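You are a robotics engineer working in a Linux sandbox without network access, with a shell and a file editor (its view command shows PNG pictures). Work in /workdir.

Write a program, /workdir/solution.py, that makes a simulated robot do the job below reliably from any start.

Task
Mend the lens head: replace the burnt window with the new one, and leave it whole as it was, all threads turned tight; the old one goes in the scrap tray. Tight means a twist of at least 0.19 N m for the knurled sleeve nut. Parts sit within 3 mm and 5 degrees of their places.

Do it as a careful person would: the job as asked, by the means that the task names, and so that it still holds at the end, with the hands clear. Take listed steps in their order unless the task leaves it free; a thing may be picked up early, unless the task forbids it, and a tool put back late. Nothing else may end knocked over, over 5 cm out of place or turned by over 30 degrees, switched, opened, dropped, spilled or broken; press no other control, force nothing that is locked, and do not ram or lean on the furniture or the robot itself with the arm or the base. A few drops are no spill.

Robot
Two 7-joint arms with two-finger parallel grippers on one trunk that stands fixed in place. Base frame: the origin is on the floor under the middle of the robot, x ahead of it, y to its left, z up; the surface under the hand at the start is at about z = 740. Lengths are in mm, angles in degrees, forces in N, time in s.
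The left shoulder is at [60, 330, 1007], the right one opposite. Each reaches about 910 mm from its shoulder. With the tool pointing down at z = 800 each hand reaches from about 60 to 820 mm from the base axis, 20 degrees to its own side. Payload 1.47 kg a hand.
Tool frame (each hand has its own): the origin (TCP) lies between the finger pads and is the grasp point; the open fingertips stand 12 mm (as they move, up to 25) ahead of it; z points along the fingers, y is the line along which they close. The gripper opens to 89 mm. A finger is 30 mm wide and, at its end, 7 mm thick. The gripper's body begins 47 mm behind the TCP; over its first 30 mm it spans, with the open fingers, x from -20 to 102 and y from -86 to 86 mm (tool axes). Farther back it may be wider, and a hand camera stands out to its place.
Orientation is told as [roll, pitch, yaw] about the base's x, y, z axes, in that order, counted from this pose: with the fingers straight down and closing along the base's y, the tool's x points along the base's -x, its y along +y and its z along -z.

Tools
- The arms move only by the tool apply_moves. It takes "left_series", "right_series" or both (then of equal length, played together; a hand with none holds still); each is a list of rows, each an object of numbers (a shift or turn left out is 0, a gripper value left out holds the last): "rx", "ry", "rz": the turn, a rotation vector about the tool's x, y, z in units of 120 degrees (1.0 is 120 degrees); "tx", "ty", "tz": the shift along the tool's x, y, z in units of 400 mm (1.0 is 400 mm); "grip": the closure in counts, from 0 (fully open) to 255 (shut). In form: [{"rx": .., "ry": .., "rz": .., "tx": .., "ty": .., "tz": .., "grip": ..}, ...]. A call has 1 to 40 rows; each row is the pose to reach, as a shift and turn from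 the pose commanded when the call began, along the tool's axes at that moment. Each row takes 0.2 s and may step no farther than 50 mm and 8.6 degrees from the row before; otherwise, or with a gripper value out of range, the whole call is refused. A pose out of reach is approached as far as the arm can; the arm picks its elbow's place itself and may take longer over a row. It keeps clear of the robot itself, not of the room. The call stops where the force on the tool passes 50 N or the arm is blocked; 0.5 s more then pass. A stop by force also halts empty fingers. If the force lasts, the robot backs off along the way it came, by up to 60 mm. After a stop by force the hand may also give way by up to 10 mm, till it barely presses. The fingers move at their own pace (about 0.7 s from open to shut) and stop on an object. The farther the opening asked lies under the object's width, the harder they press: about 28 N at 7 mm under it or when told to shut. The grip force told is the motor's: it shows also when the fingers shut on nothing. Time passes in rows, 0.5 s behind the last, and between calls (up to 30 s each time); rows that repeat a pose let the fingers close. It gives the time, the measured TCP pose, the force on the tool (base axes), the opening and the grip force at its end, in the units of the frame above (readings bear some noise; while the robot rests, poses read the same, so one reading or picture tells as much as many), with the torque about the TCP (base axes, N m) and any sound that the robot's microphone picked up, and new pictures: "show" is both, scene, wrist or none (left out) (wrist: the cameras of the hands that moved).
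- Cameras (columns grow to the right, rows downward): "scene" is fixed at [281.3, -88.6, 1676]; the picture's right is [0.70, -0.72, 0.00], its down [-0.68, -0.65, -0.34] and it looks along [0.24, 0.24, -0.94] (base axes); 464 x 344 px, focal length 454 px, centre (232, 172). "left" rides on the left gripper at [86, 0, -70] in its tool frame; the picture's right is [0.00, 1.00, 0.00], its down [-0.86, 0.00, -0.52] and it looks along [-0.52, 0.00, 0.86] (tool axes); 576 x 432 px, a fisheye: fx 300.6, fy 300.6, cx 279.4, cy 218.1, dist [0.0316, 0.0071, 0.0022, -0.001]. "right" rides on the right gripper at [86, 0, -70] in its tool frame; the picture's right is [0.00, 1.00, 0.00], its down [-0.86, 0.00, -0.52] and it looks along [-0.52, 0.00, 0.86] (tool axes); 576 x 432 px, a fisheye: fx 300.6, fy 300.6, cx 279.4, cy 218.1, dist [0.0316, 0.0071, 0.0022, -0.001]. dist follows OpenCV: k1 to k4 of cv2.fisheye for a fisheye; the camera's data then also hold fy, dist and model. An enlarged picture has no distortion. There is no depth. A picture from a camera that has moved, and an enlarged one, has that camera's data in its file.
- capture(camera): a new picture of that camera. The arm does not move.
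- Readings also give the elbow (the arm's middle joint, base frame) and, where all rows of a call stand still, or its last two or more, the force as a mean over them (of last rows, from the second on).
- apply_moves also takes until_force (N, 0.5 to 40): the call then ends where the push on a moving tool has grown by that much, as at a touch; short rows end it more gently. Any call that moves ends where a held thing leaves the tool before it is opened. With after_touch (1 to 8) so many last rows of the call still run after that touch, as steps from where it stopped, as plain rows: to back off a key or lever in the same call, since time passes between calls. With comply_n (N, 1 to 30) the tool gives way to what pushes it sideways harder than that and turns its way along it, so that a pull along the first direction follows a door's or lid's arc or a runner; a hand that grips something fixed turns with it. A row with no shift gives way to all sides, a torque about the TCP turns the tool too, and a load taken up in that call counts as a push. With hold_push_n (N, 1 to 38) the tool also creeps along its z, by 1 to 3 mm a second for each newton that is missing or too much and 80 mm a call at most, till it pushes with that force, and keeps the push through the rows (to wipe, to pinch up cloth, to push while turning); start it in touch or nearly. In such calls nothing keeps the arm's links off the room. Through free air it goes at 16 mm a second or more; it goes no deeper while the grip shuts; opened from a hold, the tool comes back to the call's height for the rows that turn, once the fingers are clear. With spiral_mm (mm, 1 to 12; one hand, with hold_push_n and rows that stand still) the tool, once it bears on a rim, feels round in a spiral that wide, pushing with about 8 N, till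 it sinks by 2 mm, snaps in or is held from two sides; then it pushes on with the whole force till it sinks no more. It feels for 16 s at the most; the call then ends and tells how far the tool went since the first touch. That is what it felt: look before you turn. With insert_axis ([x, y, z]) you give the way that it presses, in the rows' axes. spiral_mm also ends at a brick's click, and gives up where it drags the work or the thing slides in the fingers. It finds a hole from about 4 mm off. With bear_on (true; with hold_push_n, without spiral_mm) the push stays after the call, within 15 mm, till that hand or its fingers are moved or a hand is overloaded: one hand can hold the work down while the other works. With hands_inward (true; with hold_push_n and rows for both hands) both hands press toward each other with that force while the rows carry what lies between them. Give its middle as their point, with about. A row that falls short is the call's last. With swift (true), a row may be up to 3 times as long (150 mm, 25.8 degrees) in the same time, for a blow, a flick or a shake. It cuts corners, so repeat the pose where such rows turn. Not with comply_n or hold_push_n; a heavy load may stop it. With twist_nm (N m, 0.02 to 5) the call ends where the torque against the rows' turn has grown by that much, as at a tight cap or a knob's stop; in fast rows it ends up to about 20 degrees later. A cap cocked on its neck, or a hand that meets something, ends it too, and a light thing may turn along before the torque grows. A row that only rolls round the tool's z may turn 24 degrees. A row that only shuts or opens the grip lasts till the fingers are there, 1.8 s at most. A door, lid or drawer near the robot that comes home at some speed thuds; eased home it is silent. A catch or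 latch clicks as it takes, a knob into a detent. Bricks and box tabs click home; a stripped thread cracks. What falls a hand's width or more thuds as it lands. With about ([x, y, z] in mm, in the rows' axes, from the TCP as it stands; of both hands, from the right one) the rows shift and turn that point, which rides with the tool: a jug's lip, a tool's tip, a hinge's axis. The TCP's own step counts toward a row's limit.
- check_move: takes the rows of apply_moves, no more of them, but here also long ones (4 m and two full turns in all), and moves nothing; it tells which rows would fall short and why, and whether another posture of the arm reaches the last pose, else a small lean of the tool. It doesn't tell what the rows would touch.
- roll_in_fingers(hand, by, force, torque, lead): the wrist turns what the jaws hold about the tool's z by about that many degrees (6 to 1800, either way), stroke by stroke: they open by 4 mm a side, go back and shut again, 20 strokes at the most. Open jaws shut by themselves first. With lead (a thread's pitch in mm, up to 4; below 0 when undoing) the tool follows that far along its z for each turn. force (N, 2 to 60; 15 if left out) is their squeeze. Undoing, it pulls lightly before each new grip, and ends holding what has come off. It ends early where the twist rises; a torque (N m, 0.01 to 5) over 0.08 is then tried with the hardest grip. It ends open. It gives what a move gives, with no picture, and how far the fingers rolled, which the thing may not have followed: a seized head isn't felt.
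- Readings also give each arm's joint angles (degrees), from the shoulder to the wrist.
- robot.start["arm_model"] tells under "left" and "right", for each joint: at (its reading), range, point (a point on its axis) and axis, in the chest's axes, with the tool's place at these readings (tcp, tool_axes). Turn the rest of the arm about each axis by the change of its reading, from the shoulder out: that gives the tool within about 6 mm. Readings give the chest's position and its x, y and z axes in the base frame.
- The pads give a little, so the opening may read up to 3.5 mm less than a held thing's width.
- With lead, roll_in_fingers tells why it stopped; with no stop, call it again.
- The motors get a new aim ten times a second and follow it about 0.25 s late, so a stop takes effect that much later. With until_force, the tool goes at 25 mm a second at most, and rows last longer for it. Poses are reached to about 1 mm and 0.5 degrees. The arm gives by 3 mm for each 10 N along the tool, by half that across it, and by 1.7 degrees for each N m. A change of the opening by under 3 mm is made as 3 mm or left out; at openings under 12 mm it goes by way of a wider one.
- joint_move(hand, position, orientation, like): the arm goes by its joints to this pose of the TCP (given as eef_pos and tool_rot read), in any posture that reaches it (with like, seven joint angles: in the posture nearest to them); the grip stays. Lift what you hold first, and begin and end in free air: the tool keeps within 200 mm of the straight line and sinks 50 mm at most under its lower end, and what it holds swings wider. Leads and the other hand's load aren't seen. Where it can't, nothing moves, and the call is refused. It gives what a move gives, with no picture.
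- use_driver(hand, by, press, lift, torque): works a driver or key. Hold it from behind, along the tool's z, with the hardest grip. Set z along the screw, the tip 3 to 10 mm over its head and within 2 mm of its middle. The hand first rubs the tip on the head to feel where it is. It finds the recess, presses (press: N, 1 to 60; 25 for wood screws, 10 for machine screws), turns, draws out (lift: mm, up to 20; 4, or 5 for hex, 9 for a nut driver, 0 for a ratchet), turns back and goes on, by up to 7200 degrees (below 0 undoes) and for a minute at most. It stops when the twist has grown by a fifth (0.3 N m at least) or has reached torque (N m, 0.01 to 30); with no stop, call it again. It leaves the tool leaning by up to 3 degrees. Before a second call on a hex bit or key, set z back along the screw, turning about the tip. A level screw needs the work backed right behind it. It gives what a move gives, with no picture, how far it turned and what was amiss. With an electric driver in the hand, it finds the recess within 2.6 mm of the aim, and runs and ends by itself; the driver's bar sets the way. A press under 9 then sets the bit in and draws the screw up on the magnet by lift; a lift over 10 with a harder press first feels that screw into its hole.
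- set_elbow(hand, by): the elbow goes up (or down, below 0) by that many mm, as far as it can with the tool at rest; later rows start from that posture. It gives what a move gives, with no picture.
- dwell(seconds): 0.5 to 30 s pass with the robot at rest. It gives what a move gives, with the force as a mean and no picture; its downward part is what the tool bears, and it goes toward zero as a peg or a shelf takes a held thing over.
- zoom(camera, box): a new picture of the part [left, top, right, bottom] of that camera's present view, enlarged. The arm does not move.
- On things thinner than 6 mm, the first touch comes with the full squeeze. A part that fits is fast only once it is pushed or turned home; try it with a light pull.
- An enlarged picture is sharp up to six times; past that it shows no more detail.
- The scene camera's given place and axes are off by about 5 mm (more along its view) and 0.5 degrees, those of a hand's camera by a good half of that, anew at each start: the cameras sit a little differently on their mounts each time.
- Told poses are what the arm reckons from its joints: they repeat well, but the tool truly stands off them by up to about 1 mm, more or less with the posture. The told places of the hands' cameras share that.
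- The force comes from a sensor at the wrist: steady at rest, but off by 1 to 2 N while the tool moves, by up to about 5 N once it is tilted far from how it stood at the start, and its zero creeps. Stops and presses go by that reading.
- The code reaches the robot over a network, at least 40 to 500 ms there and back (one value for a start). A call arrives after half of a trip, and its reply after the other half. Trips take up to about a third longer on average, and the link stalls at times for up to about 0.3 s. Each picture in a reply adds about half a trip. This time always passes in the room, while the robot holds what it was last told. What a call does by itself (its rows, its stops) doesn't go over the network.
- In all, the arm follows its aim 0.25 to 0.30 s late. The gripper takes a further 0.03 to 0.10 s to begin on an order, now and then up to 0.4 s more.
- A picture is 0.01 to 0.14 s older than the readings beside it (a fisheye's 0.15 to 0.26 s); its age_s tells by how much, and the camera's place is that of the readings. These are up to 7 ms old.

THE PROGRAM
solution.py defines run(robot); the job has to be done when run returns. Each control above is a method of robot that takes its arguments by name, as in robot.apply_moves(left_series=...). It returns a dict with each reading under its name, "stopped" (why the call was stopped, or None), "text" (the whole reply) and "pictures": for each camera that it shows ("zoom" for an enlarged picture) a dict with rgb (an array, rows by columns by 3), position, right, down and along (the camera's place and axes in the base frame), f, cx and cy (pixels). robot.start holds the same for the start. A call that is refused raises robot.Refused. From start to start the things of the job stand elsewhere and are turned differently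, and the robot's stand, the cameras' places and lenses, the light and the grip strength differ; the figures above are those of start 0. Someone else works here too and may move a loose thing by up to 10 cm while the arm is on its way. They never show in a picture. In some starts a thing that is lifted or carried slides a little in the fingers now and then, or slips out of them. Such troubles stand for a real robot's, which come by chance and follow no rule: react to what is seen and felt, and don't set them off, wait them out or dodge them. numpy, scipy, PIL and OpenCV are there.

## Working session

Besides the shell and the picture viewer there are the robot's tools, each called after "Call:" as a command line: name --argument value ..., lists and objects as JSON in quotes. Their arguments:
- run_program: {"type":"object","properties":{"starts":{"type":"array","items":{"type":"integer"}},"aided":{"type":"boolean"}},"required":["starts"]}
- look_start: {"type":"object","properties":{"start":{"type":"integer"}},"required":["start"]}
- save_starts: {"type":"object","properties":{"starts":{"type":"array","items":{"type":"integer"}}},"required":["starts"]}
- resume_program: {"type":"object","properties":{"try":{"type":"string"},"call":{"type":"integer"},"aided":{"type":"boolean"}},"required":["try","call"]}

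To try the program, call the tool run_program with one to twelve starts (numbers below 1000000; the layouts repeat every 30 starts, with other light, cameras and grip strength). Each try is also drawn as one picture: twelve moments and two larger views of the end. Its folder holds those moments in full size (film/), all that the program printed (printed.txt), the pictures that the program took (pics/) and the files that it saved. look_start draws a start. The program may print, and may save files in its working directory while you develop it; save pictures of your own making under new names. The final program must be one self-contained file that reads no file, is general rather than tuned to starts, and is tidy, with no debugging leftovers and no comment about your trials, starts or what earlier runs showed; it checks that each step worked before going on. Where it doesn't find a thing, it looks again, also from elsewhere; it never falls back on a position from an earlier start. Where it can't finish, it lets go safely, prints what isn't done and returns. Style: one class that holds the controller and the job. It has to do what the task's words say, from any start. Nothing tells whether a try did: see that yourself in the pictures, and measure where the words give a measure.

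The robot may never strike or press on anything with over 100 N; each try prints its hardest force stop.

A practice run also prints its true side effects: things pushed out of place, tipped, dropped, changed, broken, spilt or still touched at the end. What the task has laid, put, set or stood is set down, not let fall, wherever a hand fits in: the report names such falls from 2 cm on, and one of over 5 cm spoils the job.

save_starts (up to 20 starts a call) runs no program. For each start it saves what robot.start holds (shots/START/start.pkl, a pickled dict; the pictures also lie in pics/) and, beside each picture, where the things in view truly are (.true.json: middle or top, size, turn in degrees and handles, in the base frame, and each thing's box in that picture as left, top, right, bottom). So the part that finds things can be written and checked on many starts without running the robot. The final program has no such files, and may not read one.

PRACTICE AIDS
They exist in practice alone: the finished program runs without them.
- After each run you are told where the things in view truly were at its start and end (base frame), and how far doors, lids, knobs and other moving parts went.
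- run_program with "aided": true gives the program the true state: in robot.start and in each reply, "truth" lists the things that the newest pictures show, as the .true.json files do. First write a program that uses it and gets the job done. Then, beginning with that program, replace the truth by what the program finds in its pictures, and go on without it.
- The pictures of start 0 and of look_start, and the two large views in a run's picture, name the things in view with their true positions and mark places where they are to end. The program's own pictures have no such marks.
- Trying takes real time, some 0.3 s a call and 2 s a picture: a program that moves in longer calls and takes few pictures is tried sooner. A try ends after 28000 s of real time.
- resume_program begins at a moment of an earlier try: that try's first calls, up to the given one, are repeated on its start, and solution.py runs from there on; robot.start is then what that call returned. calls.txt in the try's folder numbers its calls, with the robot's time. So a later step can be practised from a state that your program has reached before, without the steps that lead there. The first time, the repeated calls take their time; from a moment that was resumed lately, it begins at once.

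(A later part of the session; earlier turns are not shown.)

```bash
cd /workdir && sed -n 830,1250p dev/mender.py
```

```text
        for down in -grasp.rotation[2], -attitude(0, grasp.final_pitch)[2]:
            merit[15 * abs(down[0]) + tip * down[2] - spots @ down > (around @ down).max() - 2.8] -= 100
        return middle - grasp.rotation @ spots[merit.argmax()]

    def plan_grasp(self, hand, body):
        """The clearest way within reach to take a body; one that isn't upright is taken slantwise, to be tipped up."""
        model, tilt = self.model(body.parts), angle_between(body.axis, UP)
        if min(tilt, 180 - tilt) < 8:
            yaws = [(yaw_of(self.home(hand)) + step, False) for step in range(0, 360, 10)]
        else:
            yaws = [(heading(body.axis) + step, step % 180 > 0) for step in (0, 180, 90, 270)[:4 if abs(tilt - 90) < 8 else 2]]
        obstacles, grasps = self.obstacles(body.parts), []
        for yaw, endwise in yaws:
            for pitch, final_pitch, cost in (0, 0, 60 if tilt > 60 else 0), (-25, 65, 0), (65, -25, 15):
                rotation = attitude(yaw, pitch)
                rise = (attitude(yaw, final_pitch) @ rotation.T @ body.axis - body.axis)[2]
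                if pitch and (tilt < 60 or endwise or rise < 0.6):
                    continue
                grasp = Record(rotation=rotation, final_pitch=final_pitch, endwise=endwise,
                               width=model.height if endwise else 2 * model.radius)
                position = self.grip_place(body, grasp)
                strain = max(abs(self.roll_for(hand, position, rotation)[1]) - 150, 0)
                cost += 0.05 * abs(wrap(yaw - yaw_of(self.home(hand)))) + 0.5 * strain
                for slack in (16, 8):
                    room = self.clearance(obstacles, position, rotation, grasp.width + slack, fingertip(grasp.width))
                    if room > 1.5:
                        grasps.append(Record(**vars(grasp), opening=grasp.width + slack,
                                             cost=cost + 60 / min(room, 15) + 16 - slack))
        for grasp in sorted(grasps, key=lambda grasp: grasp.cost)[:40]:
            if self.reaches(hand, self.grip_place(body, grasp), grasp.rotation):
                return grasp
        return None

    def line_up(self, hand, body):
        """Brings the open fingers over a body till it is seen there at rest; gives the grasp and the body as it lies."""
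        for _ in range(3):
            grasp = self.plan_grasp(hand, body)
            if not grasp:
                raise RuntimeError(f'the {hand} hand finds no way to take the {NAME[body.parts[0]]}')
            planned, cover = body, [self.body(self.chain('nozzle'), self.head)] if body.parts[-1] == self.stack[-1] == 'nut' else []
            for looks in range(4):
                lift = np.ptp(self.hull(body)[:, 2]) + 10 + (10 if cover else 0)
                hover = self.grip_place(body, grasp) + UP * lift
                self.travel(hand, hover, grasp.rotation)
                self.open_to(hand, grasp.opening)
                before, body = body, self.watch(hand, body, 12, 5, cover)
                if not body:
                    raise RuntimeError(f'the {NAME[before.parts[0]]} is not where it was')
                if apart(body.foot, planned.foot) > 7 or angle_between(body.axis, planned.axis) > 4:
                    break
                if looks and np.linalg.norm(body.foot - before.foot) < 1:
                    self.settle(hand, self.grip_place(body, grasp) + UP * lift, grasp.rotation)
                    return grasp, body
        raise RuntimeError(f'the {NAME[body.parts[0]]} does not keep still')

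    def close_in(self, hand, body, grasp):
        """Lowers the open fingers round a body and shuts them on it."""
        position, rotation = self.grip_place(body, grasp), self.pose(hand)[1]
        if self.move(hand, position, pace=5, until_force=5):
            raise RuntimeError(f'the fingers met something on the way to the {NAME[body.parts[0]]}')
        self.settle(hand, position, rotation)
        self.shut_on(hand, grasp.width)

    def draw_off(self, hand, body):
        """Lifts a gripped body a little; tells whether it came, and if not, goes back."""
        position = self.pose(hand)[0]
        self.note_load(hand, body)
        if self.move(hand, position + UP * 8, pace=3, until_force=8):
            self.load = None
            self.move(hand, position, pace=3)
            return False
        self.loose.pop(body.parts, None)
        if body.parts == self.askew:
            self.askew = None
        self.stack = tuple(part for part in self.stack if part not in body.parts)
        return True

    def pick(self, hand, body):
        if hand not in self.calibrated:
            self.calibrate(hand)
        grasp, body = self.line_up(hand, body)
        self.close_in(hand, body, grasp)
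        if not self.draw_off(hand, body):
            raise RuntimeError(f'the {NAME[body.parts[0]]} is stuck')
        return grasp

    def squared(self, rotation):
        """The rotation near this one that holds a nearly upright load quite upright."""
        axis = rotation @ self.load.axis
        tilt = angle_between(axis, UP)
        return turn(unit(np.cross(axis, UP)), tilt) @ rotation if 0.8 < tilt < 35 and rotation[2, 2] < -0.95 else rotation

    def resting(self, hand, place, rotation):
        """Where the TCP is when the load, in this rotation, rests on a place."""
        hanging = self.held(hand, rotation)
        return place - np.r_[self.centre(hanging)[:2], self.hull(hanging)[:, 2].min()]

    def free_place(self, hand, pitch):
        """A bare place on the board near the head, and a rotation in which the hand has room there."""
        obstacles = self.obstacles()
        standing = obstacles[obstacles[:, 2] > self.board_height + 8][::2]
        places = self.board[self.board_margin > 38][::3] * (1, 1, 0) + UP * self.board_height
        room = np.array([apart(standing, place).min() for place in places])
        cost = apart(places, self.head) + 0.3 * (places - self.head)[:, 0] + 3 * np.maximum(65 - room, 0)
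        cost += 0.5 * np.maximum(apart(places, self.shoulder['right']) - 480, 0) + 1000 * (room < 42)
        for _ in range(12):
            place = places[cost.argmin()]
            if cost.min() > 1000:
                break
            cost[apart(places, place) < 35] = np.inf
            for step in (0, 30, 60, 90, -30, 120, 150, 180, 210, 240) if pitch <= 0 else (120, 90, 150, 60, 180, 30, 210, 240, 0):
                rotation = attitude(yaw_of(self.home(hand)) + step * SIDE[hand], pitch)
                position = self.resting(hand, place, rotation)
                gap = self.gap(hand)
                if self.clearance(obstacles, position, rotation, gap + 16, fingertip(gap)) > 14 and self.reaches(hand, position, rotation):
                    return place, rotation
        raise RuntimeError('there is no free place on the board')

    def set_down(self, hand, place, rotation, doubt=5):
        """Lowers the load on a place till it touches, lets go and rises."""
        rotation = self.squared(rotation)
        position = self.resting(hand, place, rotation)
        self.travel(hand, position + UP * (doubt + 28), rotation)
        if self.move(hand, position + UP * doubt, pace=5, until_force=5):
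            self.move(hand, position + UP * (doubt + 45))
            raise RuntimeError('something is in the way where the part was to go')
        if not self.move(hand, position - UP * (doubt + 3), pace=2, until_force=3.5):
            raise RuntimeError('the part touched nothing where it was to go')
        body = self.held(hand)
        self.let_go(hand)
        self.loose[body.parts] = body

    def let_go(self, hand):
        """Opens the fingers and draws them up clear of what they held."""
        rise = np.ptp(self.hull(self.held(hand))[:, 2]) + 14 if self.load else 60
        self.open_to(hand, min(self.gap(hand) + 15, 88))
        self.load = None
        self.move(hand, self.pose(hand)[0] + UP * rise, pace=15)

    def park(self, hand, pitch=0):
        """Sets the load down on a free place and sees how it came to rest."""
        parts = self.load.parts
        place, rotation = self.free_place(hand, pitch)
        self.travel(hand, self.resting(hand, place, rotation) + UP * 34, rotation)
        self.check_load(hand)
        self.set_down(hand, place, rotation)
        body = self.watch(hand, self.loose[parts], lean=5)
        if not body and len(parts) == 1:
            place = self.centre(self.loose.pop(parts))
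            body = self.identify(self.look(hand, place, 62), parts[0], place, self.board_height)
        if not body:
            raise RuntimeError(f'the {NAME[parts[0]]} did not stay where it was put')
        self.loose[parts] = body

    def taker(self, body):
        """The hand that can take a body."""
        hands = self.hands_for(body.foot)
        for hand in hands[:-1]:
            self.use(hand)
            if self.plan_grasp(hand, body):
                return hand
        if not hands:
            raise RuntimeError(f'the {NAME[body.parts[0]]} is out of reach')
        return hands[-1]

    def put_by(self, body):
        """Moves a body to a free place on the board, tipping it toward upright on the way."""
        hand = self.taker(body)
        self.park(hand, self.pick(hand, body).final_pitch)

    # ------------------------------------------------------------------ the job

    def unscrew(self):
        """Turns the nut off its thread and puts it by."""
        hand = 'right'
        grasp, nut = self.line_up(hand, self.top)
        needed = (self.seated(('nut',)).foot[2] + THREAD_LENGTH - nut.foot[2]) * 360 / THREAD_PITCH - 150
        self.tight, turned = False, 0
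        self.roll(hand, STROKE / 2 - self.wound(hand))
        self.close_in(hand, nut, grasp)
        while True:
            self.roll(hand, -STROKE, -STROKE / 360 * THREAD_PITCH)
            turned += STROKE
            risen = self.body(('nut',), nut.foot + UP * turned / 360 * THREAD_PITCH)
            if turned > needed and self.draw_off(hand, risen):
                break
            if turned > needed + 4 * STROKE:
                raise RuntimeError('the sleeve nut does not come off')
            self.regrip(hand, STROKE / 2, grasp)
        self.park(hand)

    def regrip(self, hand, wound, grasp):
        self.open_to(hand, grasp.width + 11)
        self.roll(hand, wound - self.wound(hand))
        self.shut_on(hand, grasp.width)

    def screw_tight(self):
        """Turns the nut down its thread till the twist shows that it is tight."""
        hand = 'right'
        grasp, nut = self.line_up(hand, self.top)
        remaining = (nut.foot[2] - self.seated(('nut',)).foot[2]) * 360 / THREAD_PITCH
        self.roll(hand, -STROKE / 2 - self.wound(hand))
        zero = self.twist(hand)
        self.close_in(hand, nut, grasp)
        for stroke in range(9):
            if stroke:
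                self.regrip(hand, -STROKE / 2, grasp)
            advance = STROKE / 360 * THREAD_PITCH + (0 if stroke else 0.8)
            remaining -= STROKE
            if self.roll(hand, STROKE, advance, 23.5 if remaining > 180 else 10, twist_nm=0.15):
                break
        for _ in range(24):
            if self.twist(hand) - zero > TIGHT:
                self.tight = True
                break
            if self.wound(hand) > STROKE / 2 + 10:
                self.regrip(hand, STROKE / 4, grasp)
            self.roll(hand, 4)
        self.let_go(hand)
        self.inspect(hand)
        standing = self.top.foot[2] - self.seated(('nut',)).foot[2]
        if not self.tight or self.stack[-1] != 'nut' or standing > 1.5:
            self.tight = False
            if standing > 1.5:
                self.unscrew()
            raise RuntimeError('the sleeve nut did not run down tight')

    def twist(self, hand):
        """The torque that resists a tightening turn."""
        return -float(np.dot(self.readings[hand + '_ft_torque'], self.pose(hand)[1][:, 2]))

    def scrap(self):
        """Carries the burnt window to the tray and sets it down there."""
        if self.tray is None:
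            raise RuntimeError('the scrap tray is not to be seen')
        body = self.place_of('burnt') or self.seated(('burnt',))
        hand = min(SIDE, key=lambda hand: apart(self.tray.floor, self.shoulder[hand]))
        if body.parts in self.loose and (body.axis[2] < 0.98 or hand not in self.hands_for(body.foot)):
            return self.put_by(body)
        self.pick(hand, body)
        for _ in range(4):
            expected = self.tray.floor
            yaw = min(self.tray.yaw + 90 + np.arange(-3, 3) * 180, key=lambda yaw: abs(yaw - 60 * SIDE[hand]))
            self.travel(hand, self.resting(hand, expected + UP * 75, attitude(yaw)), attitude(yaw))
            if not self.map_tray(self.look(hand)):
                raise RuntimeError('the scrap tray is not where it was')
            if apart(self.tray.floor, expected) < 3:
                break
        self.check_load(hand)
        self.set_down(hand, self.tray.floor, attitude(yaw))
        self.move(hand, self.pose(hand)[0] + UP * 50)
        body = self.watch(hand, self.loose[('burnt',)], lean=5)
        if not (body and self.map_tray(self.look(hand)) and self.in_tray(body)):
            raise RuntimeError('the burnt window is not seen in the tray')
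        self.loose[body.parts], self.scrapped = body, True

    def fit_on(self, part):
        """Fetches a part and lowers it onto its seat on the head."""
        body = self.place_of(part)
        if not body:
            raise RuntimeError(f'the {NAME[part]} is not to be found')
        if body.axis[2] < 0.98:
            return self.put_by(body)
        hand = self.taker(body)
        self.pick(hand, body)
        for _ in range(3):
            if self.lower_onto_head(hand):
                break
        else:
            raise RuntimeError(f'the {NAME[part]} does not go onto its seat')
        self.let_go(hand)
        self.stack = self.chain(body.parts[-1])
        self.inspect(hand)
        if self.stack[-1] != body.parts[-1]:
            raise RuntimeError(f'the {NAME[part]} does not sit in its place')

    def lower_onto_head(self, hand):
        """Lines the load up over the head by sight and lowers it by touch; tells whether it reached its seat."""
        stack, rotation = self.body(self.stack, self.head), self.home(hand)
        above = self.hull(stack)[:, 2].max() + 12
        for looks in range(4):
            rotation = self.squared(rotation)
            self.travel(hand, np.r_[self.head[:2], above] - rotation @ self.load.foot, rotation)
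            self.check_load(hand)
            stack = self.watch(hand, stack, 12, 0.3, [self.held(hand)])
            if not stack:
                raise RuntimeError('the lens head is not where it was')
            self.head[:2] = stack.foot[:2]
            if apart(self.held(hand).foot, stack.foot) < 2 and angle_between(self.held(hand).axis, UP) < 1.5:
                break
        seat = self.seated(self.load.parts).foot + UP * (THREAD_LENGTH if self.load.parts == ('nut',) else 0)
        position = seat - self.pose(hand)[1] @ self.load.foot
        hover = position + UP * (above - 8 - seat[2])
        self.settle(hand, hover, rotation)
        self.move(hand, position - UP * 4, pace=2.5, until_force=4)
        if self.pose(hand)[0][2] - position[2] < 2.5:
            return True
        self.move(hand, hover, pace=5)
        return False

    def next_step(self):
        """Does the one thing that the state of the work calls for; tells whether any was left."""
        top, burnt = self.stack[-1], self.place_of('burnt')
        self.scrapped = self.scrapped or bool(burnt and self.in_tray(burnt))
        if self.askew:
            self.put_by(self.loose[self.askew])
            self.inspect('right')
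        elif 'burnt' in self.stack and top == 'nut':
            self.unscrew()
        elif 'burnt' in self.stack and top != 'burnt':
            self.put_by(self.seated(self.stack[3:]))
        elif top == 'burnt' or burnt and not self.scrapped:
            self.scrap()
        elif top != 'nut':
            self.fit_on({'neck': 'new', 'new': 'ring', 'ring': 'nozzle', 'nozzle': 'nut'}[top])
        elif not self.tight:
            self.screw_tight()
        else:
            return False
        return True

    def empty_hand(self):
        """Sets down whatever the working hand still holds, and opens it."""
        hand = self.hand
        if hand is None:
            return
        if self.load and self.gap(hand) > 8:
            self.set_down(hand, *self.free_place(hand, 0), doubt=22)
        else:
            self.load = None
            if self.readings[hand + '_finger_force'] > 5:
                self.open_to(hand, min(self.gap(hand) + 15, 88))
            position = self.pose(hand)[0]
            self.move(hand, np.r_[position[:2], max(position[2], self.board_height + 200)], pace=20)
            self.open_to(hand, 70)

    def run(self):
        sure, troubles = False, 0
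        for _ in range(60):
            try:
                if not sure:
                    self.empty_hand()
                    if not self.calibrated:
                        self.retire('left')
                    self.take_stock()
                    sure = True
                if not self.next_step():
                    break
            except (RuntimeError, self.robot.Refused) as trouble:
                print('Taking stock again:', trouble)
                sure, troubles = False, troubles + 1
                if troubles > 12:
                    break
        self.finish()

    def finish(self):
        """Clears the hands and tells what, if anything, is not done."""
        for step in self.empty_hand, lambda: self.retire(self.hand or 'right'):
            try:
                step()
            except (RuntimeError, self.robot.Refused) as trouble:
                print('While clearing the hands:', trouble)
        undone = [text for text, done in (('the burnt window is not in the scrap tray', self.scrapped),
                                          ('the new window is not in the head', 'new' in self.stack),
                                          ('the head is not whole', self.stack[-1] == 'nut'),
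                                          ('the sleeve nut is not tightened on the new window', self.tight)) if not done]
        print('Not done: ' + '; '.join(undone) if undone else 'The lens head is mended.')


def run(robot):
    Mender(robot).run()
```

Call:
run_program --starts '[1,2,7]' --aided true

```text
start 1: the program ran to its end; ended at 382 s after 758 calls; force stops 0; side effects: none; picture: runs/012_start1/film.png
truly, at the start (base frame, mm): new window middle [482.0, -236.0, 761.0], turned 150.0 degrees; copper nozzle middle [467.0, 30.0, 868.0], turned -90.0 degrees; knurled sleeve nut middle [467.0, 30.0, 840.0], turned -90.0 degrees; scrap tray top [477.0, 275.0, 756.0], turned -90.0 degrees; scrap tray middle [477.0, 275.0, 766.0], turned -90.0 degrees; lens head middle [467.0, 30.0, 791.0], turned -90.0 degrees; teal kit board middle [432.0, 30.0, 746.0], turned -90.0 degrees
truly, at the end (base frame, mm): new window middle [482.0, -236.0, 761.0], turned 150.0 degrees; air ring middle [364.0, -65.0, 761.0], turned -120.0 degrees; copper nozzle middle [364.0, -65.0, 782.0], turned -120.0 degrees; knurled sleeve nut middle [354.0, 24.0, 777.0], turned -73.0 degrees; burnt window middle [457.0, -102.0, 761.0], turned -102.0 degrees; scrap tray top [477.0, 275.0, 756.0], turned -90.0 degrees; scrap tray middle [477.0, 275.0, 766.0], turned -90.0 degrees; blue t-shirt middle [643.0, -471.0, 786.0], its own corners (two of the hem, then the upper outer ends) [[686.0, -373.0, 742.0], [668.0, -405.0, 741.0], [604.0, -374.0, 771.0], [618.0, -375.0, 744.0]], the middle of its top edge [622.0, -529.0, 819.0], 12% lying open
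Taking stock again: the lens head is not where it was
Taking stock again: the scrap tray is not where it was
Taking stock again: the left hand finds no way to take the burnt window
Taking stock again: the left hand finds no way to take the burnt window
Taking stock again: the left hand finds no way to take the burnt window
Taking stock again: the left hand finds no way to take the burnt window
Taking stock again: the left hand finds no way to take the burnt window
Taking stock again: the left hand finds no way to take the burnt window
Taking stock again: the left hand finds no way to take the burnt window
Taking stock again: the left hand finds no way to take the burnt window
Taking stock again: the left hand finds no way to take the burnt window
Taking stock again: the left hand finds no way to take the burnt window
Taking stock again: the left hand finds no way to take the burnt window
Not done: the burnt window is not in the scrap tray; the new window is not in the head; the head is not whole;

start 2: the program ran to its end; ended at 442 s after 423 calls; force stops 0; side effects: none; picture: runs/012_start2/film.png
truly, at the start (base frame, mm): new window middle [523.0, -318.0, 761.0], turned 60.0 degrees; copper nozzle middle [467.0, -70.0, 868.0], turned -90.0 degrees; knurled sleeve nut middle [467.0, -70.0, 840.0], turned -90.0 degrees; scrap tray top [477.0, 175.0, 756.0], turned -90.0 degrees; lens head middle [467.0, -70.0, 791.0], turned -90.0 degrees; scrap tray middle [477.0, 175.0, 766.0], turned -90.0 degrees; teal kit board middle [432.0, -70.0, 746.0], turned -90.0 degrees; lens head leaflet middle [715.0, -119.0, 873.0], turned -80.0 degrees
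truly, at the end (base frame, mm): new window middle [523.0, -318.0, 761.0], turned 60.0 degrees; copper nozzle middle [466.0, -71.0, 868.0], turned -90.0 degrees; knurled sleeve nut middle [467.0, -70.0, 840.0], turned -90.0 degrees; scrap tray top [477.0, 175.0, 756.0], turned -90.0 degrees; scrap tray middle [477.0, 175.0, 766.0], turned -90.0 degrees; lens head middle [467.0, -70.0, 791.0], turned -90.0 degrees
Taking stock again: the lens head is not where it was
Taking stock again: the lens head is not where it was
Taking stock again: the lens head is not to be seen
Taking stock again: the lens head is not where it was
Taking stock again: the lens head is not to be seen
Taking stock again: the lens head is not to be seen
Taking stock again: the lens head is not to be seen
Taking stock again: the lens head is not where it was
Taking stock again: the lens head is not to be seen
Taking stock again: the lens head is not to be seen
Taking stock again: the lens head is not where it was
Taking stock again: the lens head is not where it was
Taking stock again: the lens head is not to be seen
Not done: the burnt window is not in the scrap tray; the new window is not in the head; the sleeve nut is not

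start 7: the program ran to its end; ended at 575 s after 314 calls; force stops 0; side effects: none; picture: runs/012_start7/film.png
truly, at the start (base frame, mm): new window middle [530.0, -222.0, 761.0], turned -99.0 degrees; copper nozzle middle [517.0, -120.0, 868.0], turned -90.0 degrees; knurled sleeve nut middle [517.0, -120.0, 840.0], turned -90.0 degrees; scrap tray top [527.0, 125.0, 756.0], turned -90.0 degrees; scrap tray middle [527.0, 125.0, 766.0], turned -90.0 degrees; lens head middle [517.0, -120.0, 791.0], turned -90.0 degrees; teal kit board middle [482.0, -120.0, 746.0], turned -90.0 degrees
truly, at the end (base frame, mm): new window middle [518.0, -120.0, 834.0], turned 142.0 degrees; air ring middle [517.0, -120.0, 847.0], turned -93.0 degrees; copper nozzle middle [517.0, -120.0, 868.0], turned -93.0 degrees; knurled sleeve nut middle [517.0, -121.0, 840.0], turned -92.0 degrees; burnt window middle [527.0, 124.0, 765.0], turned -117.0 degrees; scrap tray top [527.0, 125.0, 756.0], turned -90.0 degrees; lens head middle [517.0, -121.0, 791.0], turned -90.0 degrees; teal kit board middle [482.0, -120.0, 746.0], turned -90.0 degrees; scrap tray middle [527.0, 125.0, 766.0], turned -90.0 degrees
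Taking stock again: the lens head is not where it was
The lens head is mended.
```

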